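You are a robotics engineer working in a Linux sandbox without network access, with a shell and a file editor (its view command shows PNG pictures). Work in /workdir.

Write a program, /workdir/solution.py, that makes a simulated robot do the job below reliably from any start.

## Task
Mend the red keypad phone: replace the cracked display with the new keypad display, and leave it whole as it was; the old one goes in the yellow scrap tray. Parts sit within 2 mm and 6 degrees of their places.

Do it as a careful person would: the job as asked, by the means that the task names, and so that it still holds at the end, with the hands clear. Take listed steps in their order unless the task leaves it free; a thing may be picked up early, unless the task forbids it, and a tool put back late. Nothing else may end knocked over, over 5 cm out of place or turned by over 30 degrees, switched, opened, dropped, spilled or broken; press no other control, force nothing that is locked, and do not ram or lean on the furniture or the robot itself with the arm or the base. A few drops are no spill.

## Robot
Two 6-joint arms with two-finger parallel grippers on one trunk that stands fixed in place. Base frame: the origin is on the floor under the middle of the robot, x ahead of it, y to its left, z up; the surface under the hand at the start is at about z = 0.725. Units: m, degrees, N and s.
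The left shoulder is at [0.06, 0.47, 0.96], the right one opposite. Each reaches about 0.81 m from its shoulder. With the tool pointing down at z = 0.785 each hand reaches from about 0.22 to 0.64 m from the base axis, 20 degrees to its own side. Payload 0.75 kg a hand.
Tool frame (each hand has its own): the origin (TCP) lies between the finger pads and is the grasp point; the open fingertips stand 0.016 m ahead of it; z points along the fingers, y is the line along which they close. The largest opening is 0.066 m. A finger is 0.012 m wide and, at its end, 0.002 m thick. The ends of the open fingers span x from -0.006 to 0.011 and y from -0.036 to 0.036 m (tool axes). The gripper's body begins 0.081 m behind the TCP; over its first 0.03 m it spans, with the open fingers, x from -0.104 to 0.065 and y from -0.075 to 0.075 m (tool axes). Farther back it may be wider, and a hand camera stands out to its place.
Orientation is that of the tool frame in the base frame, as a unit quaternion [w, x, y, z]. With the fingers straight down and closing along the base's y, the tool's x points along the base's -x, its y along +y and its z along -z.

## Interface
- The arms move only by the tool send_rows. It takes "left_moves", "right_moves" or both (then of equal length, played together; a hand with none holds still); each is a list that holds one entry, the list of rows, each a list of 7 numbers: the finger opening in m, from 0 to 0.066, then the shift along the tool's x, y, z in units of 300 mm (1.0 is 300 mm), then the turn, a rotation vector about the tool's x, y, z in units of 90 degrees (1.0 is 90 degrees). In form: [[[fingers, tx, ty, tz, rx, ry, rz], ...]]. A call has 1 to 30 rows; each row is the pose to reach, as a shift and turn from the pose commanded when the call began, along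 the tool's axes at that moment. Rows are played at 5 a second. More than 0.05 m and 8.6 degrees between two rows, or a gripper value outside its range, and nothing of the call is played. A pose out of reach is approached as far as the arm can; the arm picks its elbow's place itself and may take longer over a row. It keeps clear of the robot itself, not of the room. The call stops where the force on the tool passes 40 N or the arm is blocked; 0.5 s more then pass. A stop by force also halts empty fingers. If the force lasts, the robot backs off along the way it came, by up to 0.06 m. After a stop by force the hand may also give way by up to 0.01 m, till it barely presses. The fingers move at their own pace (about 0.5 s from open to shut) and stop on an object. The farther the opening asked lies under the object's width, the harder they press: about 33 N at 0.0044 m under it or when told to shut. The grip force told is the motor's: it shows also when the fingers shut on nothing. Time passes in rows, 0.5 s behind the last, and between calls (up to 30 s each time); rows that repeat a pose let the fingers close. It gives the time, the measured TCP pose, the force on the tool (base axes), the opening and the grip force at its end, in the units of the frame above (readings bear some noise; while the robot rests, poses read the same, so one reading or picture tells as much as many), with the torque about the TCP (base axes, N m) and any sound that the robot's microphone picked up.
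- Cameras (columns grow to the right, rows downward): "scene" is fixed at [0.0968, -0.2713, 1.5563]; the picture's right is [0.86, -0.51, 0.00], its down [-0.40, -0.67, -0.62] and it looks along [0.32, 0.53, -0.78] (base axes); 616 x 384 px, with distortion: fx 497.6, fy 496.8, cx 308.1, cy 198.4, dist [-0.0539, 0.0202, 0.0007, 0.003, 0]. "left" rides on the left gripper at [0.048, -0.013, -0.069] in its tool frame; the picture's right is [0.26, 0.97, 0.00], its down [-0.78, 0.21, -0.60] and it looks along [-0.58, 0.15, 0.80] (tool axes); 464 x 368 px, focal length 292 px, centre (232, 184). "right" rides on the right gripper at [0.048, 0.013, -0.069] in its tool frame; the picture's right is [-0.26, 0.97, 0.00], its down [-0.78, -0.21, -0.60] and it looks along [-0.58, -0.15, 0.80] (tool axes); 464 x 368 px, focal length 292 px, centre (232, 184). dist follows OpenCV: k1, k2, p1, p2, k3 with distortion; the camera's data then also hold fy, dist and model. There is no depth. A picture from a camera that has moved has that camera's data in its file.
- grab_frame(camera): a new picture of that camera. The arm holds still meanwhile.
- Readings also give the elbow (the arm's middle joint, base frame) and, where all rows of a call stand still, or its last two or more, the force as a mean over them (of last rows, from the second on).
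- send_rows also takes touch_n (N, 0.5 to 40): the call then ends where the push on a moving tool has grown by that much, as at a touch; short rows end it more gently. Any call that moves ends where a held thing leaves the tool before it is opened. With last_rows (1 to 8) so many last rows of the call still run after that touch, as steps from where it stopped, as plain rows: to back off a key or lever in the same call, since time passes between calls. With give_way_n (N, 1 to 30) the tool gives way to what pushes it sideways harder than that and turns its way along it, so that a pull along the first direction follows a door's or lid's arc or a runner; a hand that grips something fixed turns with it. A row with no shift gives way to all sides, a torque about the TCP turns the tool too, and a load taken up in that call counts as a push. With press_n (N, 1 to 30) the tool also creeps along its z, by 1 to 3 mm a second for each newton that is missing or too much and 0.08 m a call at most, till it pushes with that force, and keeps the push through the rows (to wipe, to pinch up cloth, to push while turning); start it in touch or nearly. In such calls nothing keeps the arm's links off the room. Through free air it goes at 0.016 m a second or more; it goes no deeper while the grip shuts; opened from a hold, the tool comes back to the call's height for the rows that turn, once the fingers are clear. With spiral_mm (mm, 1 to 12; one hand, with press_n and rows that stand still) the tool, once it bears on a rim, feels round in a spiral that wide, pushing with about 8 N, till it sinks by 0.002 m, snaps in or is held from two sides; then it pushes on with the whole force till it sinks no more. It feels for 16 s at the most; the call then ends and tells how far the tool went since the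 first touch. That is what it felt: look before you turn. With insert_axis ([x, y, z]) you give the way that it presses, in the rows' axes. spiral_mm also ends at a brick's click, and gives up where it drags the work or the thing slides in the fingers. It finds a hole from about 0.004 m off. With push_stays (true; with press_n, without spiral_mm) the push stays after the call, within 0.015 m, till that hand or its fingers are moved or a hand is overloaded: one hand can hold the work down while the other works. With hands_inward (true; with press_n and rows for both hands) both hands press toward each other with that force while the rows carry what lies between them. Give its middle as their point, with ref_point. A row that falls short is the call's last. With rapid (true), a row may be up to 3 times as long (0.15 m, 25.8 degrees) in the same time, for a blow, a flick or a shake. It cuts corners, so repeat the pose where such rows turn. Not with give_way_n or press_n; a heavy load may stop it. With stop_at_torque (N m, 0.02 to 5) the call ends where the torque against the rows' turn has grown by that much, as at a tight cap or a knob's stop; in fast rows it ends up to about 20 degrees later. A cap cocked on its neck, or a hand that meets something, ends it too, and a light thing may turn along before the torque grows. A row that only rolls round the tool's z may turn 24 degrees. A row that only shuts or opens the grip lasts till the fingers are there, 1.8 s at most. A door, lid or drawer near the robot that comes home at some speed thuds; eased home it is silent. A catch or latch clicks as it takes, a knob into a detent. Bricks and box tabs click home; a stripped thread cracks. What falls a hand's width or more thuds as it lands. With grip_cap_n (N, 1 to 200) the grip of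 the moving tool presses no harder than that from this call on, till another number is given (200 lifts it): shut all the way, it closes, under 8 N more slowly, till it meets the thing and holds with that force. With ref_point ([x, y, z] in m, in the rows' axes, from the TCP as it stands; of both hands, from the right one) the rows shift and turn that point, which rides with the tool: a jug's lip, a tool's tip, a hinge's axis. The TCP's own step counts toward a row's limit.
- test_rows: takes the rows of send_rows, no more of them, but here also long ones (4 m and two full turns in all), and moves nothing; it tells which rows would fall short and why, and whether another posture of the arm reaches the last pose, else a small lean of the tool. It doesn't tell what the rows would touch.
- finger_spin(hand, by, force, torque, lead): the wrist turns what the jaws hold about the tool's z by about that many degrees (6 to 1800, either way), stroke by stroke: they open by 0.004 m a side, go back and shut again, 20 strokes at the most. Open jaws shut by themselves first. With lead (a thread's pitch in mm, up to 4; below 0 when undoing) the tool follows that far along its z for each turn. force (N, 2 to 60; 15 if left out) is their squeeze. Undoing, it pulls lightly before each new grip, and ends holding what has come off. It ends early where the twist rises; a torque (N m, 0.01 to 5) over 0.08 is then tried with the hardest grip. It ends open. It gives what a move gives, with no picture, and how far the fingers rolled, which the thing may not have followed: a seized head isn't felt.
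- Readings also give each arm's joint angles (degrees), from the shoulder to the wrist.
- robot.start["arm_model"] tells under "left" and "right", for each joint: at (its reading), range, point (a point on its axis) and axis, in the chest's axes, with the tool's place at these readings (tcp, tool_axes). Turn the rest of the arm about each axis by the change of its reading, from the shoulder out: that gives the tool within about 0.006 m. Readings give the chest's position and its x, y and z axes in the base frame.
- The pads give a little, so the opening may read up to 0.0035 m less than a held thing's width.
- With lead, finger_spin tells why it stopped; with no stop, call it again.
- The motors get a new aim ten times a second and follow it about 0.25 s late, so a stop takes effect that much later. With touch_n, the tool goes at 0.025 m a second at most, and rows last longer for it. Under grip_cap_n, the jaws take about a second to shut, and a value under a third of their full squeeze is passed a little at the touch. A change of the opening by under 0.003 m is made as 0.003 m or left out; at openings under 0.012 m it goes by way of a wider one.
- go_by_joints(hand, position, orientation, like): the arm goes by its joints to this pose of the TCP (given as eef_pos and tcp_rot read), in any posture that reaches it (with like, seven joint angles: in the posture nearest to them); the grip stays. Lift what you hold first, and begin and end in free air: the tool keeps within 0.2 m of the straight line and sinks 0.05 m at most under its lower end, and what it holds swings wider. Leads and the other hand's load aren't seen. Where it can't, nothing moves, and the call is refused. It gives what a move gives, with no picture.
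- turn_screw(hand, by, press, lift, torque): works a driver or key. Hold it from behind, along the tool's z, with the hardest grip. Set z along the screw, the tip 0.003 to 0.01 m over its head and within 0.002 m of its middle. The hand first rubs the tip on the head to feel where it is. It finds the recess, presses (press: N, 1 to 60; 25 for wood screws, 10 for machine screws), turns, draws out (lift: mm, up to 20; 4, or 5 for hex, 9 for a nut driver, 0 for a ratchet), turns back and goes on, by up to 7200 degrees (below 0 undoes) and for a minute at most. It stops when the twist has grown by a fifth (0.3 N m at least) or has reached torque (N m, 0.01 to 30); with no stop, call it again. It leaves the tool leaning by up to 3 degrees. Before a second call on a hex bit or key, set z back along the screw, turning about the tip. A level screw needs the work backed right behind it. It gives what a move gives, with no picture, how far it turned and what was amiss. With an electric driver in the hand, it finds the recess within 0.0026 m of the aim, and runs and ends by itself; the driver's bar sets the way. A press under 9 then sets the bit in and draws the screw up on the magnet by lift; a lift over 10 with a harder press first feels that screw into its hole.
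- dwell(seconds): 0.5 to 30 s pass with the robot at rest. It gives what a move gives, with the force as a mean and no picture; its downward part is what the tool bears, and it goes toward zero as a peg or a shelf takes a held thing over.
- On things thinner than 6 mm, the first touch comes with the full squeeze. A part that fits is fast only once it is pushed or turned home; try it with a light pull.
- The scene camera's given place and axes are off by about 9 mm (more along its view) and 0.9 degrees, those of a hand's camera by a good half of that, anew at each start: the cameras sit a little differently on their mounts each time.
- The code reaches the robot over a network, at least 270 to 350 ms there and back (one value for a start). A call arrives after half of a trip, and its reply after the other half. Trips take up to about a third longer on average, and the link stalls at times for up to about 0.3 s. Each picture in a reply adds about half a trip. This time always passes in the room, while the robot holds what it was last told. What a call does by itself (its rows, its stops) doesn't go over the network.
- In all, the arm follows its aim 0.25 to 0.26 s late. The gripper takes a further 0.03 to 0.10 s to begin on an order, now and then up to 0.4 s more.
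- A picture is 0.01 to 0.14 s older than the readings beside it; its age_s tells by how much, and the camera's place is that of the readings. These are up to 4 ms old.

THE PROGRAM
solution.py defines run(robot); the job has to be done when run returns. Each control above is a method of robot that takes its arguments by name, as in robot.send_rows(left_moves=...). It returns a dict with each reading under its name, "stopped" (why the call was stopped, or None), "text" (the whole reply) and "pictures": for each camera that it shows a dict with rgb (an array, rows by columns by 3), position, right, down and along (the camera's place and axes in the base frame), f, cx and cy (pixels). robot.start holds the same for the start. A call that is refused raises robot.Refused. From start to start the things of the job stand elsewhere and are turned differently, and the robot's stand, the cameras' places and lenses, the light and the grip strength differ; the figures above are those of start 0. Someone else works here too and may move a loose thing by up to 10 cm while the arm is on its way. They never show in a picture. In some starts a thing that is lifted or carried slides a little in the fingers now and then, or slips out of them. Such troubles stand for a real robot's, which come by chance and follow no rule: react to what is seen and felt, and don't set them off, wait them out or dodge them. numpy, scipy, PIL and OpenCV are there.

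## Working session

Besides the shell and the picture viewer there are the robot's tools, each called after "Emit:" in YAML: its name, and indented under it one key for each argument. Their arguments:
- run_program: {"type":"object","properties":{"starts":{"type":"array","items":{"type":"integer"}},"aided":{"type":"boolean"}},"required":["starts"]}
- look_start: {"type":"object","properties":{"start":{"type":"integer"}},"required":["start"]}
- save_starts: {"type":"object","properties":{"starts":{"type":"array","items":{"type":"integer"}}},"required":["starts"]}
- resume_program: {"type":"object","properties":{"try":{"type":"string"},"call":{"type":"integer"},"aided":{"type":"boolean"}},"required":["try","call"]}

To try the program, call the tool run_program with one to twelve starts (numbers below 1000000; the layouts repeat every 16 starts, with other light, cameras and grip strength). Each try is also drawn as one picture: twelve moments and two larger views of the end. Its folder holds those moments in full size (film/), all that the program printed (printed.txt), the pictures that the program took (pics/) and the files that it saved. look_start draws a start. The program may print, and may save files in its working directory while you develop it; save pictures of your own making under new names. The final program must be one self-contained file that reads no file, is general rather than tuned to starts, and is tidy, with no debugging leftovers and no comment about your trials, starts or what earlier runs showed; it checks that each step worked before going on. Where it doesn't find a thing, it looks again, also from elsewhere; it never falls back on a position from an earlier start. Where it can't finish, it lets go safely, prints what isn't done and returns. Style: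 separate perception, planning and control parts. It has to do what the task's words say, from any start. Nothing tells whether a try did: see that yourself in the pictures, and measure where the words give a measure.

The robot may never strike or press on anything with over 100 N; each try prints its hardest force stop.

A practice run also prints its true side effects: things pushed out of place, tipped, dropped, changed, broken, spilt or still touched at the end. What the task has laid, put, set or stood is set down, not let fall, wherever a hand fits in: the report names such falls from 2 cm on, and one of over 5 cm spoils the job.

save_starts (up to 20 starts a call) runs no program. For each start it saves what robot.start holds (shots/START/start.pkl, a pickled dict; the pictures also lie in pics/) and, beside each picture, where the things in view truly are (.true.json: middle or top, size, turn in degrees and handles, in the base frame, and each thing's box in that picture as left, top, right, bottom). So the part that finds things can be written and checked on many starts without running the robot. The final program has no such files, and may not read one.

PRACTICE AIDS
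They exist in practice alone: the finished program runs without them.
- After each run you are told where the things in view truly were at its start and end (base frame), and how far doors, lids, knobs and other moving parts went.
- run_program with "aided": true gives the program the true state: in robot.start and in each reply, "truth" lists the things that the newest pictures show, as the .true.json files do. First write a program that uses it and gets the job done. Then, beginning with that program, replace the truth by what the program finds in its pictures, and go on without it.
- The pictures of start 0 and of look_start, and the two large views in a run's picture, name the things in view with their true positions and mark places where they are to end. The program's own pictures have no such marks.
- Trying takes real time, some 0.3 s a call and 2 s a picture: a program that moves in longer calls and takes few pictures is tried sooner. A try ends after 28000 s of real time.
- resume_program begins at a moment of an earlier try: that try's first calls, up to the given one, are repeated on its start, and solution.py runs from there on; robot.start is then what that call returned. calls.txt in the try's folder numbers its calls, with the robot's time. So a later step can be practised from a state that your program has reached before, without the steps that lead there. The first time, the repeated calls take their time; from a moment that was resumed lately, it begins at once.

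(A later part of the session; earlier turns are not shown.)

View /workdir/tmp/a.png

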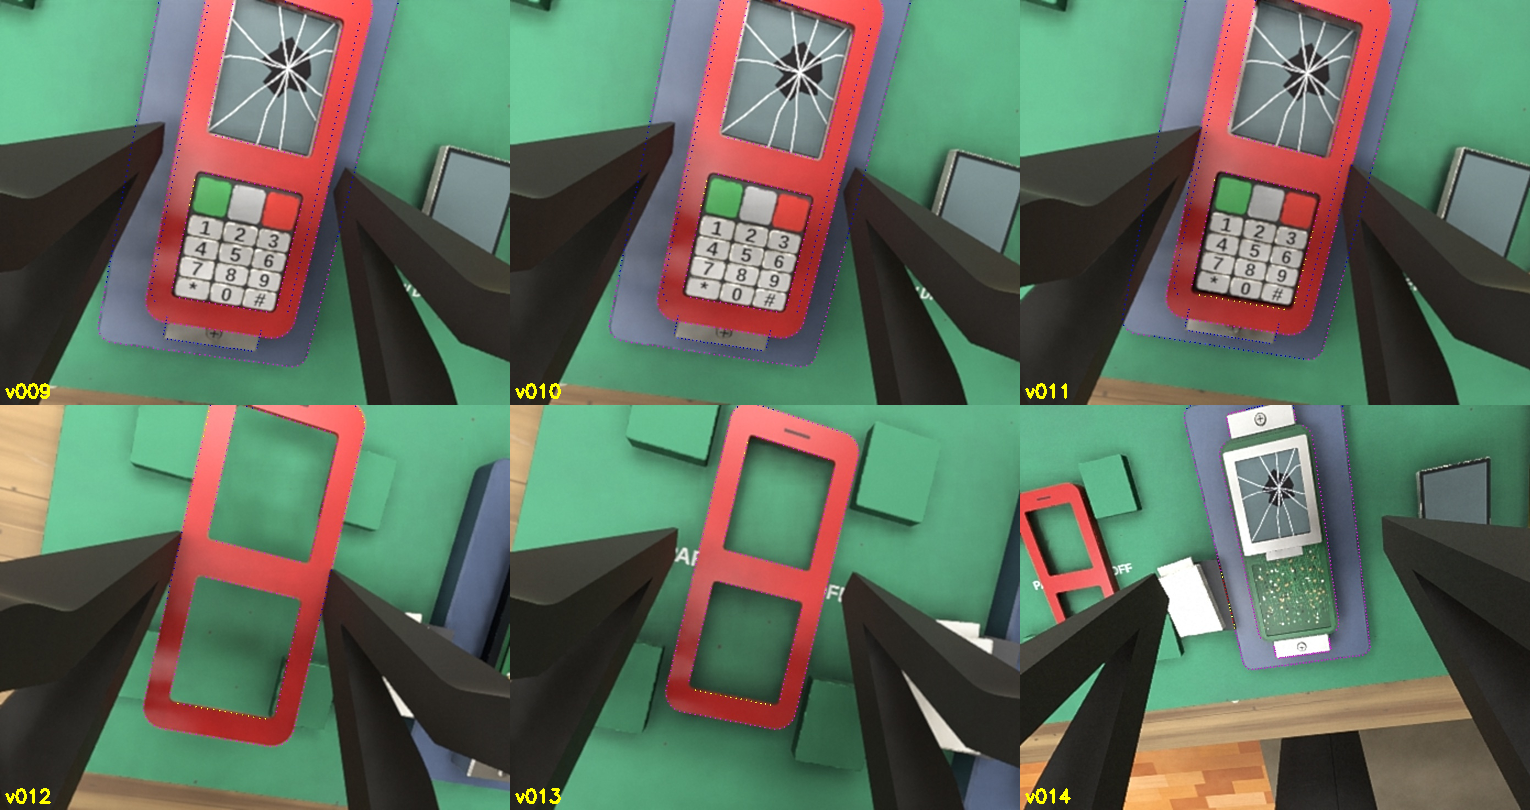

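```bash
cd /workdir; ls; wc -l src/*.py dev/*.py; cat dev/build.sh
```

```text
__pycache__
dev
old
pics
runs
shots
solution.py
src
start0
tmp
   128 src/a_geom.py
    93 src/b_parts.py
   174 src/b_plan.py
   267 src/b_see.py
   100 src/c_arm.py
   263 src/c_hand.py
   292 src/d_job.py
    45 dev/base.py
    31 dev/dbg.py
    37 dev/dbg2.py
    23 dev/e1.py
     7 dev/e10.py
     9 dev/e11.py
    17 dev/e12.py
     8 dev/e13.py
    11 dev/e14.py
    23 dev/e15.py
    13 dev/e16.py
    15 dev/e17.py
    10 dev/e18.py
    13 dev/e19.py
    25 dev/e2.py
    17 dev/e20.py
    18 dev/e21.py
    10 dev/e3.py
    21 dev/e4.py
    19 dev/e5.py
    14 dev/e6.py
    10 dev/e7.py
     6 dev/e8.py
    12 dev/e9.py
    33 dev/geo.py
    31 dev/kin.py
     1 dev/m0.py
    11 dev/m1.py
    22 dev/m2.py
    20 dev/mont.py
    24 dev/off.py
    19 dev/plot.py
   115 dev/rig.py
    54 dev/vis.py
  2061 total
#!/bin/sh
cd /workdir; cat src/a_geom.py src/b_see.py src/b_parts.py src/b_plan.py src/c_arm.py src/c_hand.py src/d_job.py dev/dbg.py dev/dbg2.py $1 > solution.py; python3 -m py_compile solution.py
```

```bash
cd /workdir; cat src/a_geom.py src/b_see.py
```

```text
import functools
import itertools

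import cv2
import numpy as np
from scipy.spatial.transform import Rotation


# ---------------------------------------------------------------- geometry

def pose(rotation=None, position=(0.0, 0.0, 0.0)):
    m = np.eye(4)
    if rotation is not None:
        m[:3, :3] = rotation
    m[:3, 3] = position
    return m


def shift(x=0.0, y=0.0, z=0.0):
    return pose(None, (x, y, z))


def rotation_of(vector):
    return cv2.Rodrigues(np.array(vector, float))[0]


def vector_of(rotation):
    return Rotation.from_matrix(rotation).as_rotvec()


def turn(x=0.0, y=0.0, z=0.0):
    """A pure turn, given as a rotation vector in degrees."""
    return pose(rotation_of(np.radians([x, y, z])))


def inverse(m):
    return pose(m[:3, :3].T, -m[:3, :3].T @ m[:3, 3])


def to_pose(six):
    """Shift (mm) and rotation vector (degrees) as a pose."""
    return pose(rotation_of(np.radians(six[3:])), six[:3])


def to_six(m):
    return np.r_[m[:3, 3], np.degrees(vector_of(m[:3, :3]))]


def apply(m, points):
    return np.asarray(points, float) @ m[:3, :3].T + m[:3, 3]


def square_up(matrix):
    u, _, vt = np.linalg.svd(matrix)
    return u @ vt


def unit(v):
    return v / (np.linalg.norm(v, axis=-1, keepdims=True) + 1e-12)


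def heading(m):
    return np.degrees(np.arctan2(m[1, 0], m[0, 0]))


def slant(m):
    return np.degrees(np.arccos(np.clip(m[2, 2], -1, 1)))


def least_squares(residuals, x, rounds=6):
    x = np.array(x, float)
    for _ in range(rounds):
        r = residuals(x)
        jac = np.array([(residuals(x + 1e-4 * e) - r) / 1e-4 for e in np.eye(len(x))]).T
        step = np.linalg.lstsq(jac, -r, rcond=None)[0]
        x += step
        if np.abs(step).max() < 1e-3:
            break
    return x


TIP = shift(3.4, 0.0, 16.0)
FINGER_HALF, FINGER_THICK = 4.86, 2.25


class Kinematics:
    """Pose of the point between the fingertips for six joint angles (degrees), and back."""

    def __init__(self, start, hand):
        model = start["arm_model"][hand]
        self.moving = [i for i, axis in enumerate(model["axis"]) if np.linalg.norm(axis) > 0.5]
        chest = np.array(start["chest position"])
        self.rest = np.array(model["at"])[self.moving]
        self.range = np.array(model["range"])[self.moving]
        self.points = (np.array(model["point"])[self.moving] + chest) * 1000
        self.axes = unit(np.array(model["axis"])[self.moving])
        self.tip = pose(square_up(np.array(model["tool_axes"]).T), (model["tcp"] + chest) * 1000) @ TIP
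        self.shoulder = self.points[1]
        self.wrist = apply(inverse(self.tip), self.points[4])
        self.span = np.linalg.norm(self.points[2] - self.shoulder) + np.linalg.norm(self.points[4] - self.points[2])

    def solve_chain(self, joints):
        m, axes, points = np.eye(4), [], []
        for axis, point, angle in zip(self.axes, self.points, np.radians(joints - self.rest)):
            axes.append(m[:3, :3] @ axis)
            points.append(apply(m, point))
            r = rotation_of(axis * angle)
            m = m @ pose(r, point - r @ point)
        m = m @ self.tip
        axes = np.array(axes)
        return m, np.vstack([np.radians(np.cross(axes, m[:3, 3] - np.array(points))).T, axes.T])

    def forward(self, joints):
        return self.solve_chain(joints)[0]

    def joints_for(self, target, near):
        joints = np.array(near, float)
        for _ in range(60):
            m, jac = self.solve_chain(joints)
            miss = np.r_[target[:3, 3] - m[:3, 3], np.degrees(vector_of(target[:3, :3] @ m[:3, :3].T))]
            if np.abs(miss).max() < 1e-4:
                break
            step = np.linalg.solve(jac.T @ jac + 1e-4 * np.eye(6), jac.T @ miss)
            joints += step * min(1.0, 12.0 / np.abs(step).max())
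        return joints

    def spare_reach(self, target):
        return self.span - np.linalg.norm(apply(target, self.wrist) - self.shoulder)


# -------------------------------------------------------------- perception

BRIGHT = np.array([1.0, 1.0, 1.0]) / 3
RED = np.array([1.0, -0.5, -0.5])
GREEN = np.array([-0.5, 1.0, -0.5])
YELLOW = np.array([0.6, 0.2, -0.8])
BLUE_ON_GREEN = np.array([0.0, -1.0, 1.0])
STEEL_ON_BLUE = np.array([1.0, 0.0, -1.0])


class Edges:
    """Sample points of a thing's edges. Across each, toward the inside, the colour rises along `tint`."""

    def __init__(self, points, along, outward, tint):
        self.points = np.array(points, float)
        self.along, self.outward, self.tint = (
            np.array(np.broadcast_to(a, self.points.shape), float) for a in (along, outward, tint))

    def __add__(self, other):
        return Edges(*(np.vstack([a, b]) for a, b in zip(self.fields(), other.fields())))

    def fields(self):
        return self.points, self.along, self.outward, self.tint

    def where(self, keep):
        return Edges(*(a[keep] for a in self.fields()))

    def moved(self, m):
        r = m[:3, :3].T
        return Edges(apply(m, self.points), self.along @ r, self.outward @ r, self.tint)

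    def faces(self, eye):
        return ((eye - self.points) * self.outward).sum(1) > 0

    def silhouette(self, eye, bottom):
        """The outline of an upright prism with this top: walls that face the eye show their foot."""
        points = self.points.copy()
        points[self.faces(eye), 2] = bottom
        return Edges(points, self.along, self.outward, self.tint)

    def not_behind(self, eye, low, high):
        """The edges that a box from `low` to `high` leaves in sight."""
        a, b = ((np.array(corner) - self.points) / (eye - self.points + 1e-9) for corner in (low, high))
        return self.where(np.maximum(np.minimum(a, b).max(1), 0) > np.maximum(a, b).min(1))


def rectangle(x0, x1, half_width, z, tint, y=0.0, radius=1.5, spacing=1.3, sides=(0, 1, 2, 3)):
    """Edges of a level rectangle with round corners; its sides are numbered left, near, right, far."""
    corners = np.array([(x1 - radius, half_width - radius), (x0 + radius, half_width - radius),
                        (x0 + radius, radius - half_width), (x1 - radius, radius - half_width)]) + (0, y)
    points, angles = [], []
    for k in sides:
        side = corners[(k + 1) % 4] - corners[k]
        arc = int(radius * np.pi / 2 / spacing) if radius > 2 else 0
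        count = max(2, int(np.linalg.norm(side) / spacing))
        points += [corners[k]] * arc + [corners[k] + side * (i + 0.5) / count for i in range(count)]
        angles += [k + (i + 0.5) / arc for i in range(arc)] + [k + 1] * count
    angles = np.array(angles) * np.pi / 2
    outward = np.c_[np.cos(angles), np.sin(angles), np.zeros(len(angles))]
    return Edges(np.c_[points, np.full(len(points), z)] + radius * outward, np.cross((0, 0, 1), outward), outward, tint)


def block(x0, x1, half_width, z0, z1):
    return np.array([(x, y, z) for z in (z0, z1) for x in (x0, x1) for y in (-half_width, half_width)], float)


def finger_edges(opening):
    edges = None
    back = np.linspace(2, 34, 24)[:, None]
    for side in (-1, 1):
        y = side * (opening / 2 - 0.1)
        far, near = np.array([-0.357, side * 0.1, -1]), np.array([0.207, side * 0.427, -1])
        end = np.linspace(-3.4, 3.4, 10)[:, None] * (1, 0, 0) + (0, y, 0)
        finger = (Edges(end, (1, 0, 0), (0, 0, 1), -BRIGHT)
                  + Edges((-FINGER_HALF, y, 0) + back * far, far, (-1, 0, 0), -BRIGHT)
                  + Edges((FINGER_HALF, y + side * FINGER_THICK, 0) + back * near, near, (1, 0, 0), -BRIGHT))
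        edges = finger if edges is None else edges + finger
    return edges


def finger_corners(opening, side, length):
    """Corners of one finger from its end to `length` behind it."""
    return np.array([(x + slope * t, side * (opening / 2 + depth + flare * t), -t)
                     for t in (0, length) for x, slope in ((-FINGER_HALF, -0.36), (FINGER_HALF, 0.21))
                     for depth, flare in ((0, 0.1), (FINGER_THICK, 0.43))])


class Match:
    """A fitted pose (thing to camera), and how much of the thing's outline bears it out."""

    def __init__(self, found, seen, share, whole):
        self.pose, self.seen, self.share, self.whole = found, seen, share, whole

    def good(self):
        return self.seen >= 50 and self.share >= 0.6


class View:
    """One picture."""

    def __init__(self, picture):
        self.image = cv2.GaussianBlur(picture["rgb"].astype(np.float32), (0, 0), 0.7)
        self.focal = picture["f"]
        self.centre = np.array([picture["cx"], picture["cy"]]) - 0.5
        self.barrel = picture["dist"][0] if "dist" in picture else 0.0
        self.camera = pose(square_up(np.array([picture["right"], picture["down"], picture["along"]]).T),
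                           np.array(picture["position"]) * 1000)
        self.hidden = np.ones(self.image.shape[:2], np.uint8)
        self.hidden[3:-3, 3:-3] = 0

    def project(self, points):
        flat = points[..., :2] / np.maximum(points[..., 2:], 1.0)
        return flat * (1 + self.barrel * np.minimum((flat ** 2).sum(-1, keepdims=True), 1)) * self.focal + self.centre

    @staticmethod
    def sample(image, pixels, kind=cv2.INTER_LINEAR):
        grid = np.clip(pixels.reshape(len(pixels), -1, 2), -9, 9999).astype(np.float32)
        values = cv2.remap(image, grid, None, kind, borderMode=cv2.BORDER_REPLICATE)
        return values.reshape(pixels.shape[:-1] + image.shape[2:])

    def shadow_of(self, points, margin=3):
        mask = np.zeros_like(self.hidden)
        hull = cv2.convexHull(np.clip(self.project(points), -4000, 4000).round().astype(np.int32))
        cv2.fillConvexPoly(mask, hull, 1)
        return cv2.dilate(mask, np.ones((2 * margin + 1, 2 * margin + 1)))

    def hide_fingers(self, mount, opening):
        for side in (-1, 1):
            self.hidden |= self.shadow_of(apply(mount, finger_corners(opening, side, 55)))

    def normals(self, edges):
        """Pixels of edges given in the camera's frame, and their outward normals in the picture."""
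        pixels = self.project(edges.points)
        along = unit(self.project(edges.points + 0.1 * edges.along) - pixels)
        normals = along[:, ::-1] * (1, -1)
        outward = self.project(edges.points + 0.1 * edges.outward) - pixels
        return pixels, normals * np.where((normals * outward).sum(1) < 0, -1, 1)[:, None]

    def search(self, edges, reach, hidden, weakest=5.0):
        """For each edge point: where the picture's edge lies, if one is found within `reach` pixels."""
        pixels, normals = self.normals(edges)
        spots = np.arange(-reach - 1, reach + 1.01, 0.25)
        lines = pixels[:, None] + spots[:, None] * normals[:, None]
        profile = (self.sample(self.image, lines) * edges.tint[:, None]).sum(2)
        blocked = self.sample(hidden, lines[:, 4:-4], cv2.INTER_NEAREST) > 0
        spots, drop = spots[4:-4], np.where(blocked, 0, profile[:, :-8] - profile[:, 8:])
        best = (drop * (1 - 0.4 * (spots / reach) ** 2)).argmax(1)
        peak = drop[np.arange(len(drop)), best]
        weight = np.clip(drop - 0.7 * peak[:, None], 0, None) * (np.abs(spots - spots[best][:, None]) < 2)
        offset = (weight * spots).sum(1) / (weight.sum(1) + 1e-9)
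        middle = len(spots) // 2
        seen = ~blocked[:, max(middle - 6, 0):middle + 7].any(1)
        found = seen & (peak > weakest) & (best > 0) & (best < len(spots) - 1)
        return pixels + offset[:, None] * normals, normals, seen, found

    def fit(self, model, guess, sigma, reaches=(8, 5, 3, 3), hidden=None, start=None):
        """Fits the edges model(eye). `sigma` tells how far (mm, degrees, in the thing's axes) `guess` may be off."""
        hidden = self.hidden if hidden is None else self.hidden | hidden
        m = guess if start is None else start
        prior = np.diag(1 / np.array(sigma, float) ** 2)
        for reach in reaches:
            edges = model(inverse(m)[:3, 3])
            targets, normals, seen, found = self.search(edges.moved(m), reach, hidden)
            scale = max(0.45, reach / 6)
            for _ in range(5):
                points = apply(m, edges.points)
                miss = ((self.project(points) - targets) * normals).sum(1)
                depth = np.maximum(points[:, 2:], 1.0)
                slope = np.c_[normals, -(normals * points[:, :2] / depth).sum(1)] * self.focal / depth @ m[:3, :3]
                jac = np.c_[slope, np.radians(np.cross(edges.points, slope))]
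                weight = found / (1 + (miss / scale) ** 2) / (3 * scale) ** 2
                info = jac.T @ (jac * weight[:, None]) + prior
                m = m @ to_pose(-np.linalg.solve(info, jac.T @ (weight * miss) + prior @ to_six(inverse(guess) @ m)))
        good = int((found & (np.abs(miss) < 1.0)).sum())
        self.fits = getattr(self, "fits", []) + [(edges, m, seen, found, miss)]  #DEV
        self.spread = np.sqrt(np.diag(np.linalg.inv(info)))  #DEV
        return Match(m, good, good / max(seen.sum(), 1), good / len(seen))

    def scan(self, model, guess, spans, spacing, width=2.0):
        """The shift of `guess` (along the thing's axes) at which its edges stand out best, to about `width` pixels."""
        axes = [np.arange(-int(s / spacing), int(s / spacing) + 1) * spacing for s in spans]
        shifts = np.stack(np.meshgrid(*axes, indexing="ij"), -1).reshape(-1, 3)
        edges = model(inverse(guess)[:3, 3]).moved(guess)
        image = cv2.GaussianBlur(self.image, (0, 0), width * 0.7)
        step = width * self.normals(edges)[1]
        pixels = self.project(edges.points + (shifts @ guess[:3, :3].T)[:, None])
        drop = ((self.sample(image, pixels - step) - self.sample(image, pixels + step)) * edges.tint).sum(2)
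        scores = (np.tanh(drop / 25) * (self.sample(self.hidden, pixels, cv2.INTER_NEAREST) == 0)).mean(1)
        return guess @ shift(*shifts[scores.argmax()])

    def sweep(self, model, frame, span, cell, count=4):
        """Likely poses, with their scores, of a thing that lies turned any way within `span` of the origin of `frame`."""
        size, border = 2 * int(span / cell) + 1, int(100 / cell)
        axis = (np.arange(size + 2 * border) - size // 2 - border) * cell
        grid = np.stack(np.meshgrid(axis, axis, [0.0], indexing="ij"), -1)[:, :, 0]
        blurred = cv2.GaussianBlur(self.image, (0, 0), 0.5 * cell * self.focal / np.linalg.norm(frame[:3, 3]))
        blurred[self.hidden > 0] = np.nan

        @functools.lru_cache(None)
        def plan(z, tint):
            return self.sample(blurred, self.project(apply(frame, grid + (0, 0, z)))) @ np.float32(tint) / 20

        def beside(point, tint):
            i, j = np.round(point[:2] / cell).astype(int) + border
            return plan(2 * round(point[2] / 2), tuple(tint))[i:i + size, j:j + size]

        yaws = np.arange(0, 360, 6)
        scores = np.zeros((len(yaws), size, size), np.float32)
        for score, yaw in zip(scores, yaws):
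            edges = model(inverse(frame @ turn(z=yaw))[:3, 3]).moved(turn(z=yaw))
            edges = edges.where(np.linspace(0, len(edges.points) - 1, 70).astype(int))
            for point, out, tint in zip(edges.points, 1.2 * cell * edges.outward, edges.tint):
                drop = beside(point - out, tint) - beside(point + out, tint)
                score += np.where(np.isnan(drop), 0, np.clip(drop, -1, 1)) / 70
        likely = []
        for _ in range(count):
            k, i, j = np.unravel_index(scores.argmax(), scores.shape)
            likely.append((frame @ shift(axis[i + border], axis[j + border]) @ turn(z=yaws[k]), scores[k, i, j]))
            scores[np.arange(k - 5, k + 6) % len(yaws), max(i - 5, 0):i + 6, max(j - 5, 0):j + 6] = -1
        return likely

    def colours(self, points):
        """The colours at those of the points (camera frame) that are in sight."""
        pixels = self.project(points)
        return self.sample(self.image, pixels)[self.sample(self.hidden, pixels, cv2.INTER_NEAREST) == 0]


def find_mount(view, nominal, opening):
    """Pose of the fingertips in the camera's frame, from the fingers' own outline."""
    edges = finger_edges(opening)
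    start = view.scan(lambda eye: edges, nominal, (14, 12, 16), 1.5, 3.0)
    return view.fit(lambda eye: edges, nominal, (6, 6, 8, 0.4, 0.4, 0.4), (10, 6, 4, 3, 3), start=start)


class Bearings:
    """Where the fingertips truly are on the bench (origin: on the mat under the phone's middle).

    The joints read wrong by nearly constant angles. These and the bench's place are fitted
    to all sightings of the vice; what the last sighting leaves over is carried along.
    """

    def __init__(self, kin, bench):
        self.kin, self.first = kin, bench
        self.values = np.zeros(12)
        self.bench = bench
        self.sightings = []

    def add(self, joints, tip):
        self.sightings = [s for s in self.sightings if np.abs(s[0] - joints).max() > 3][-14:] + [(joints, tip)]
        loose = np.array([1.2, 1.0, 1.0, 1.0, 3.0, 3.0, 20, 20, 6, 0.4, 0.4, 4])

        def residuals(x):
            into = inverse(self.first @ to_pose(x[6:]))
            misses = [to_six(inverse(t) @ into @ self.kin.forward(q + x[:6])) / (0.8, 0.8, 0.8, 0.2, 0.2, 0.2)
                      for q, t in self.sightings]
            return np.r_[np.concatenate(misses), x / loose]

        self.values = least_squares(residuals, self.values, 3)
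        self.bench = self.kin.forward(joints + self.values[:6]) @ inverse(tip)

    def tip(self, joints):
        return inverse(self.bench) @ self.kin.forward(joints + self.values[:6])

    def joints_for(self, tip, near):
        return self.kin.joints_for(self.bench @ tip, near + self.values[:6]) - self.values[:6]
```

```bash
cd /workdir; cat src/b_parts.py src/b_plan.py src/c_arm.py
```

```text
# The shapes of the things, in mm. Those of the phone's parts are given as they sit on the bench.

VICE = rectangle(-79.88, 79.88, 41.87, 11.45, BLUE_ON_GREEN, radius=6.3, spacing=2.0)
JAWS = rectangle(-68.4, 68.4, 17.0, 23.35, STEEL_ON_BLUE, radius=1.0)
BODY = rectangle(-55.55, 55.55, 23.85, 27.05, GREEN, radius=7.0, spacing=2.0)


def bench_edges(eye, closed=False):
    """The vice with the phone's body in it; a cover on the phone hides the body."""
    vice = VICE.silhouette(eye, 0.0).not_behind(eye, (-58, -26, 19), (58, 26, 36))
    jaws = JAWS.where((np.abs(JAWS.points[:, 0]) > 58) & ~JAWS.faces(eye))
    edges = (vice.not_behind(eye, (-70, -19, 12), (70, 19, 25))
             + jaws.not_behind(eye, (-56.5, -25, 19), (56.5, 25, 36 if closed else 29)))
    if closed:
        return edges
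    body = BODY.where(np.abs(BODY.points[:, 1]) > 18).silhouette(eye, 20.0)
    return edges + body.not_behind(eye, (-52, -21, 28), (50, 21, 34))


class Thing:
    """A loose thing: an upright outline with marks on top. Its own frame lies under its middle."""

    def __init__(self, name, middle, bottom, size, outline, marks):
        self.name, self.size = name, np.array(size, float)
        self.seat = shift(middle, 0.0, bottom)
        self.outline, self.marks = outline.moved(inverse(self.seat)), marks.moved(inverse(self.seat))
        self.corners = block(-size[0] / 2, size[0] / 2, size[1] / 2, 0.0, size[2])

    def edges(self, eye):
        return self.outline.silhouette(eye, 0.0) + self.marks


class Part(Thing):
    """A part of the phone.

    The fingers' lowest corner grips it `foot` above its underside. It goes into a pocket (`slide` 1)
    or over a step (-1) that is `depth` high. One that snaps home is pressed at `rails` to either side.
    """

    def __init__(self, *shape, foot, slide, depth, tilt, rails=None):
        super().__init__(*shape)
        self.foot, self.slide, self.depth, self.tilt, self.rails = foot, slide, depth, tilt, rails


def display(name, tint):
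    marks = (rectangle(4.6, 44.65, 15.87, 31.75, BRIGHT)
             + rectangle(-4.1, 0.5, 7.0, 28.8, tint, radius=0.8, spacing=0.8, sides=(0, 1, 2)))
    outline = rectangle(0.9, 47.1, 18.1, 31.6, tint, spacing=2.0)
    return Part(name, 24.0, 26.9, (46, 36, 4.9), outline.where(off_tab(outline, 8)), marks,
                foot=2.5, slide=1, depth=1.45, tilt=3.0)


def bezel():
    marks = (rectangle(4.36, 44.9, 15.9, 32.2, -RED)
             + rectangle(-6.9, -2.0, 10.1, 29.6, RED, radius=0.8, spacing=0.8, sides=(0, 1, 2)))
    outline = rectangle(-1.75, 49.85, 20.8, 32.7, RED)
    return Part("bezel", 24.0, 29.0, (51.6, 41.6, 3.7), outline.where(off_tab(outline, 11)), marks,
                foot=1.0, slide=-1, depth=2.8, tilt=3.0, rails=18.4)


def keys():
    marks = (rectangle(-19.75, -9.17, 5.05, 36.0, RED, y=-10.7) + rectangle(-19.75, -9.17, 5.05, 35.9, GREEN, y=10.7)
             + rectangle(-46.3, -22.0, 15.7, 36.1, BRIGHT, sides=(0, 1, 2)))
    outline = rectangle(-50.6, -6.0, 19.0, 33.0, RED, sides=(0, 1, 2))
    return Part("keypad with the key board", -29.5, 26.9, (43, 38, 9.1), outline, marks,
                foot=2.1, slide=1, depth=1.45, tilt=3.0)


def cover():
    marks = (rectangle(3.7, 45.1, 16.4, 35.2, -RED, radius=2.0, spacing=1.8)
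             + rectangle(-47.3, -7.6, 16.9, 35.2, -RED, radius=2.0, spacing=1.8))
    outline = rectangle(-55.8, 55.8, 23.9, 35.2, RED, radius=7.2, spacing=1.8)
    return Part("cover", 0.0, 27.0, (111.8, 48, 8.2), outline, marks,
                foot=2.5, slide=-1, depth=1.35, tilt=2.0, rails=20.3)


def off_tab(outline, half_width):
    """Which points of an outline lie clear of a tab at its near end."""
    return (outline.outward[:, 0] > -0.5) | (np.abs(outline.points[:, 1]) > half_width)


COVER, KEYS, BEZEL = cover(), keys(), bezel()
OLD_DISPLAY, NEW_DISPLAY = display("cracked display", -GREEN), display("new display", RED)
TRAY_RIM = rectangle(-55, 55, 42.5, 22.0, YELLOW, radius=8.0, spacing=2.5)
TRAY = Thing("scrap tray", 0.0, 0.0, (110, 85, 22), TRAY_RIM, TRAY_RIM.where(slice(0)))


def phone_edges(eye):
    """The closed phone in its vice."""
    cover_edges = COVER.edges(eye - COVER.seat[:3, 3]).moved(COVER.seat)
    return bench_edges(eye, closed=True) + cover_edges + KEYS.marks.moved(KEYS.seat)


# ---------------------------------------------------------------- planning

class Trouble(Exception):
    """A step did not work out."""


MAT = np.array([(-108.0, -228.0), (108.0, 228.0)])
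FIXTURES = [np.array([(-80, -42), (80, 42)]), np.array([(-18, -112), (18, -78)])] + [
    np.array([(x - 15, y - 13), (x + 15, y + 13)]) for x in (-50, 50) for y in (100, 185)]
TRAY_INSIDE, TRAY_FLOOR = np.array([52.0, 39.5]), 4.0
GRIPPER_HEEL = np.array([(-107.4, y, -97.0) for y in (-75, 75)])
STAND_FRONT, STAND_TOP = 210.0, 836.0
WORKING_POSTURE = np.array([45.0, 20.0, 80.0, -20.0, 50.0, -130.0])
LEANS = range(-12, 36, 3)


def hand_pose(lean, yaw=0.0):
    """Fingers down and leaning ahead, with the camera on the far side."""
    return turn(z=yaw) @ turn(y=-lean) @ turn(x=180)


def level(m):
    return pose(None, m[:3, 3]) @ turn(z=heading(m))


def in_phone(where):
    return bool(abs(where[0, 3]) < 60 and abs(where[1, 3]) < 30 and where[2, 3] > 20)


def in_tray(where, tray):
    return (np.abs((inverse(tray) @ where)[:2, 3]) < TRAY_INSIDE - 12).all()


def corner_heights(part, where):
    """How far the corners of a part stand above its place in the phone: the near two, then the far two."""
    return apply(inverse(part.seat) @ where, part.corners[:4])[:, 2]


def over_seat(part, where, height):
    """Whether a part is lined up with its place in the phone and stands no more than `height` above it."""
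    off = np.abs(to_six(inverse(part.seat) @ where))
    return off[:2].max() < 1.3 and off[5] < 3 and corner_heights(part, where).max() < height


def box_round(points, margin=0.0):
    return np.array([points[:, :2].min(0) - margin, points[:, :2].max(0) + margin])


def overlap(a, b):
    return (a[0] < b[1]).all() and (b[0] < a[1]).all()


def room_for(thing, where):
    """Boxes on the mat that a thing needs: for itself with its tab, and for the fingers that grip it."""
    length, width = thing.size[:2] / 2
    return (box_round(apply(where, block(-length - 3, length + 3, width + 3, 0, 0))),
            box_round(apply(where, block(-18, 12, width + 12, 0, 0))))


def stand_clearance(tip):
    heel = apply(tip, GRIPPER_HEEL)
    return np.maximum(heel[:, 0] - STAND_FRONT, heel[:, 2] - STAND_TOP).min()


class Grip:
    """How a hand holds a part: `tip` is the pose of the fingertips in the part's frame."""

    def __init__(self, hand, part, lean, yaw):
        self.hand, self.lean = hand, lean
        self.tip = shift(z=part.foot + FINGER_HALF * abs(np.sin(np.radians(lean)))) @ hand_pose(lean, yaw)


class Planner:
    """Chooses hands, grips and places. All poses are in the bench's frame."""

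    def __init__(self, hands, places):
        self.hands, self.places = hands, places

    @staticmethod
    def strain(hand, tip):
        """A cost that grows as a pose nears the end of the arm's reach or the robot's own stand."""
        tip = hand.bearings.bench @ tip
        spare, clear = hand.arm.kin.spare_reach(tip), stand_clearance(tip)
        if spare < 8 or clear < 0 or tip[0, 0] < 0:
            return np.inf
        return max(0, 45 - spare) ** 2 / 60 + max(0, 20 - clear) ** 2 / 40

    @staticmethod
    def reaches(hand, tip):
        kin = hand.arm.kin
        joints = hand.bearings.joints_for(tip, WORKING_POSTURE)
        arrives = np.abs(to_six(inverse(tip) @ hand.bearings.tip(joints))).max() < 0.1
        within = (joints > kin.range[:, 0] + 4).all() and (joints < kin.range[:, 1] - 4).all()
        return arrives and within and stand_clearance(kin.forward(joints)) > 4

    def cheapest(self, options):
        """Of options (cost, hand, fingertip poses, result), the result of the cheapest that can be done."""
        ranked = [(cost + (0 if hand.at_work else 6) + max(self.strain(hand, tip) for tip in tips), hand, tips, result)
                  for cost, hand, tips, result in options]
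        for cost, hand, tips, result in sorted(ranked, key=lambda option: option[0])[:60]:
            if cost < np.inf and all(self.reaches(hand, tip) for tip in tips):
                self.note = ('cost %.1f' % cost, hand.name, 'spare', [int(hand.arm.kin.spare_reach(hand.bearings.bench @ t)) for t in tips], 'clear', [int(stand_clearance(hand.bearings.bench @ t)) for t in tips])  #DEV
                return result
        return None

    def grips(self, part, where):
        """The grips, with their costs, in which a part can be taken from where it is."""
        for hand, lean, yaw in itertools.product(self.hands, LEANS, (0, 180)):
            grip = Grip(hand, part, lean, yaw)
            if self.strain(hand, where @ grip.tip) < np.inf:
                yield (lean - 10) ** 2 / 25, grip

    def free_spots(self, part):
        """Free places on the mat, with their costs."""
        rooms = [room_for(thing, where) for thing, where in self.places.items()
                 if thing is not part and not in_phone(where)]
        solid = FIXTURES + [body for body, _ in rooms]
        for x, y in itertools.product(range(-80, 81, 10), range(-207, 208, 5)):
            body, fingers = room_for(part, shift(x, y))
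            if ((body[0] >= MAT[0]).all() and (body[1] <= MAT[1]).all()
                    and not any(overlap(body, box) or overlap(fingers, box) for box in solid)
                    and not any(overlap(body, box) for _, box in rooms)):
                yield np.hypot(x, y) / 25 + (6 if y < 0 else 0), shift(x, y)

    @staticmethod
    def at_seat(part, tip):
        return [part.seat @ tip, part.seat @ turn(y=part.tilt) @ tip]

    def parking(self, part, where):
        """A grip, and a spot on the mat from which the part can later be fitted."""
        spots = list(self.free_spots(part))
        if not in_phone(where):
            spots = [(cost, spot) for cost, spot in spots[::3] if self.fitting(part, spot)]
        back = in_phone(where) and part is not OLD_DISPLAY
        return self.cheapest(
            (cost + far, grip.hand, [where @ grip.tip, spot @ grip.tip] + back * self.at_seat(part, grip.tip), (grip, spot))
            for cost, grip in self.grips(part, where) for far, spot in spots)

    def spot_for_held(self, part, hand):
        return self.cheapest((far, hand, [spot @ inverse(hand.grasp)], spot) for far, spot in self.free_spots(part))

    def fitting(self, part, where):
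        """A grip in which a part can be both taken and fitted."""
        return self.cheapest((cost, grip.hand, [where @ grip.tip] + self.at_seat(part, grip.tip), grip)
                             for cost, grip in self.grips(part, where))

    def tray_poses(self, part, tip):
        """Poses, with their costs, in which a part held so stands on the tray's floor with the fingers clear of its rim."""
        tray = self.places[TRAY]
        fingers = np.vstack([apply(tip, finger_corners(part.size[1] + 6, side, 20)) for side in (-1, 1)])
        for yaw, pitch in itertools.product(range(-180, 180, 12), (0, 8, 16)):
            turned = turn(z=yaw) @ turn(y=-pitch * np.sign(tip[0, 0]))
            low, high = box_round(apply(turned, np.vstack([part.corners, fingers])))
            margin = (TRAY_INSIDE - (high - low) / 2).min()
            lift = TRAY_FLOOR - apply(turned, part.corners)[:, 2].min()
            yield pitch / 2 + max(0, 8 - margin), tray @ shift(*(-(low + high) / 2), lift) @ turned

    def scrapping(self, part, where):
        """A grip in which a part can be both taken and laid in the tray."""
        return self.cheapest((cost + more, grip.hand, [where @ grip.tip, place @ grip.tip], grip)
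                             for cost, grip in self.grips(part, where) for more, place in self.tray_poses(part, grip.tip))

    def place_in_tray(self, part, hand):
        tip = inverse(hand.grasp)
        return self.cheapest((cost, hand, [place @ tip], place) for cost, place in self.tray_poses(part, tip))

    def viewpoint(self, hand, point, distance):
        """A pose from which the hand's camera sees a point ahead of the fingers."""
        ahead, back = -heading(hand.bearings.bench), shift(0.47 * distance - 5, 0, -distance)
        poses = (((lean - 20) ** 2 / 60 + abs(yaw) / 8, shift(*point) @ hand_pose(lean, ahead + yaw) @ back)
                 for lean in range(5, 61, 5) for yaw in range(-60, 61, 15))
        return self.cheapest((cost, hand, [tip], tip) for cost, tip in poses)


# ----------------------------------------------------------------- control

class Arm:
    """Moves one arm in the frame of its own readings, making up for the friction of its joints.

    A joint follows its command only once that is a certain way (the slack) off a middle
    value (the sag); both are learnt from the readings as the arm moves.
    """

    STIFFNESS = np.array([1.0, 4.1, 3.0, 0.6, 1.6, 0.5])  # N m for each degree

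    def __init__(self, robot, name):
        self.robot, self.name = robot, name
        self.kin = Kinematics(robot.start, name)
        self.slack = np.array([0.38, 0.6, 0.5, 0.2, 0.2, 0.4])
        self.sag = np.zeros(6)
        self.fingers = 66.0
        self.take_reading(robot.start)
        self.command = self.tip
        self.rest()

    def rest(self):
        self.aim, self.sense = self.joints, np.zeros(6)

    def take_reading(self, reply):
        w, x, y, z = reply[self.name + "_tcp_rot"]
        tool = pose(Rotation.from_quat([x, y, z, w]).as_matrix(), np.array(reply[self.name + "_eef_pos"]) * 1000)
        self.tip = tool @ TIP
        self.joints = self.kin.joints_for(self.tip, np.array(reply[self.name + "_joint angles"])[self.kin.moving])
        self.opening = reply[self.name + "_opening"] * 1000
        self.text = reply["text"]
        self.force = np.array(reply[self.name + "_ft_force"]); self.reply = reply  #DEV
        if extra(reply) and reply["time_s"] > 0: log('      TEXT', extra(reply))  #DEV

    def play(self, tips, **options):
        """Plays one row for each commanded pose of the fingertips."""
        back = TIP @ inverse(self.command)
        sixes = [to_six(back @ tip @ inverse(TIP)) for tip in tips]
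        rows = [[self.fingers / 1000, *(six[:3] / 300).tolist(), *(six[3:] / 90).tolist()] for six in sixes]
        try:
            reply = self.robot.send_rows(**{self.name + "_moves": [rows]}, **options)
        except self.robot.Refused as refusal:
            raise Trouble(f"a move was refused ({refusal})") from refusal
        self.take_reading(reply)
        self.command = tips[-1]
        if reply["stopped"] or "out of reach" in self.text:
            self.command = self.kin.forward(self.joints - self.sag)
            self.rest()
            raise Trouble(f"a move ended early ({reply['stopped'] or 'out of reach'})")

    def set_fingers(self, opening, **options):
        self.fingers = min(float(opening), 66.0)
        self.play([self.command] * 3, **options)

    def jump(self, tip, like):
        """Goes through free air by the joints, into the posture nearest to `like`."""
        tool = tip @ inverse(TIP)
        x, y, z, w = Rotation.from_matrix(tool[:3, :3]).as_quat().tolist()
        try:
            reply = self.robot.go_by_joints(hand=self.name, position=(tool[:3, 3] / 1000).tolist(),
                                            orientation=[w, x, y, z], like=np.insert(like, 2, 0.0).tolist())
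        except self.robot.Refused as refusal:
            raise Trouble(f"a move was refused ({refusal})") from refusal
        self.take_reading(reply)
        self.command = tip
        self.sag = np.array([0.0, 0.6, 0.3, 0.0, 0.1, 0.0])
        self.rest()

    def move(self, goal, pace, learn):
        """Goes straight to the joint angles `goal` and ends with every joint in the middle of its slack."""
        last = self.joints
        sense = np.sign(goal - last) * (np.abs(goal - last) > 0.03)
        start = self.kin.forward(last)
        way = to_six(inverse(start) @ self.kin.forward(goal))
        count = int(np.clip(np.ceil(max(np.linalg.norm(way[:3]) / pace, np.linalg.norm(way[3:]) / 4.5)), 1, 28))
        tips = []
        for k in range(1, count + 1):
            joints = self.kin.joints_for(start @ to_pose(way * k / count), last)
            if count > 1:
                sense = np.clip((joints - last) / 0.05, -1, 1)
            tips.append(self.kin.forward(joints - self.sag + sense * self.slack))
            last = joints
        self.play(tips + tips[-1:] + [self.kin.forward(goal - self.sag)])
        self.rest()
        if learn:
            miss = np.clip(self.joints - goal, -0.6, 0.6) * (np.abs(sense) > 0.99)
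            self.sag += 0.45 * miss
            self.slack = np.clip(self.slack - 0.2 * miss * sense, 0.05, 1.3)

    def trace(self, path, forces):
        """Goes through a path of joint angles while it pushes with the given forces (N, base axes)."""
        tips = []
        for joints, force in zip(path, forces):
            self.sense = np.clip(self.sense + (joints - self.aim) / 0.04, -1, 1)
            self.aim = joints
            torque = np.degrees(self.kin.solve_chain(joints)[1][:3].T @ force) / 1000
            tips.append(self.kin.forward(joints - self.sag + self.sense * self.slack + torque / self.STIFFNESS))
        self.play(tips)
```

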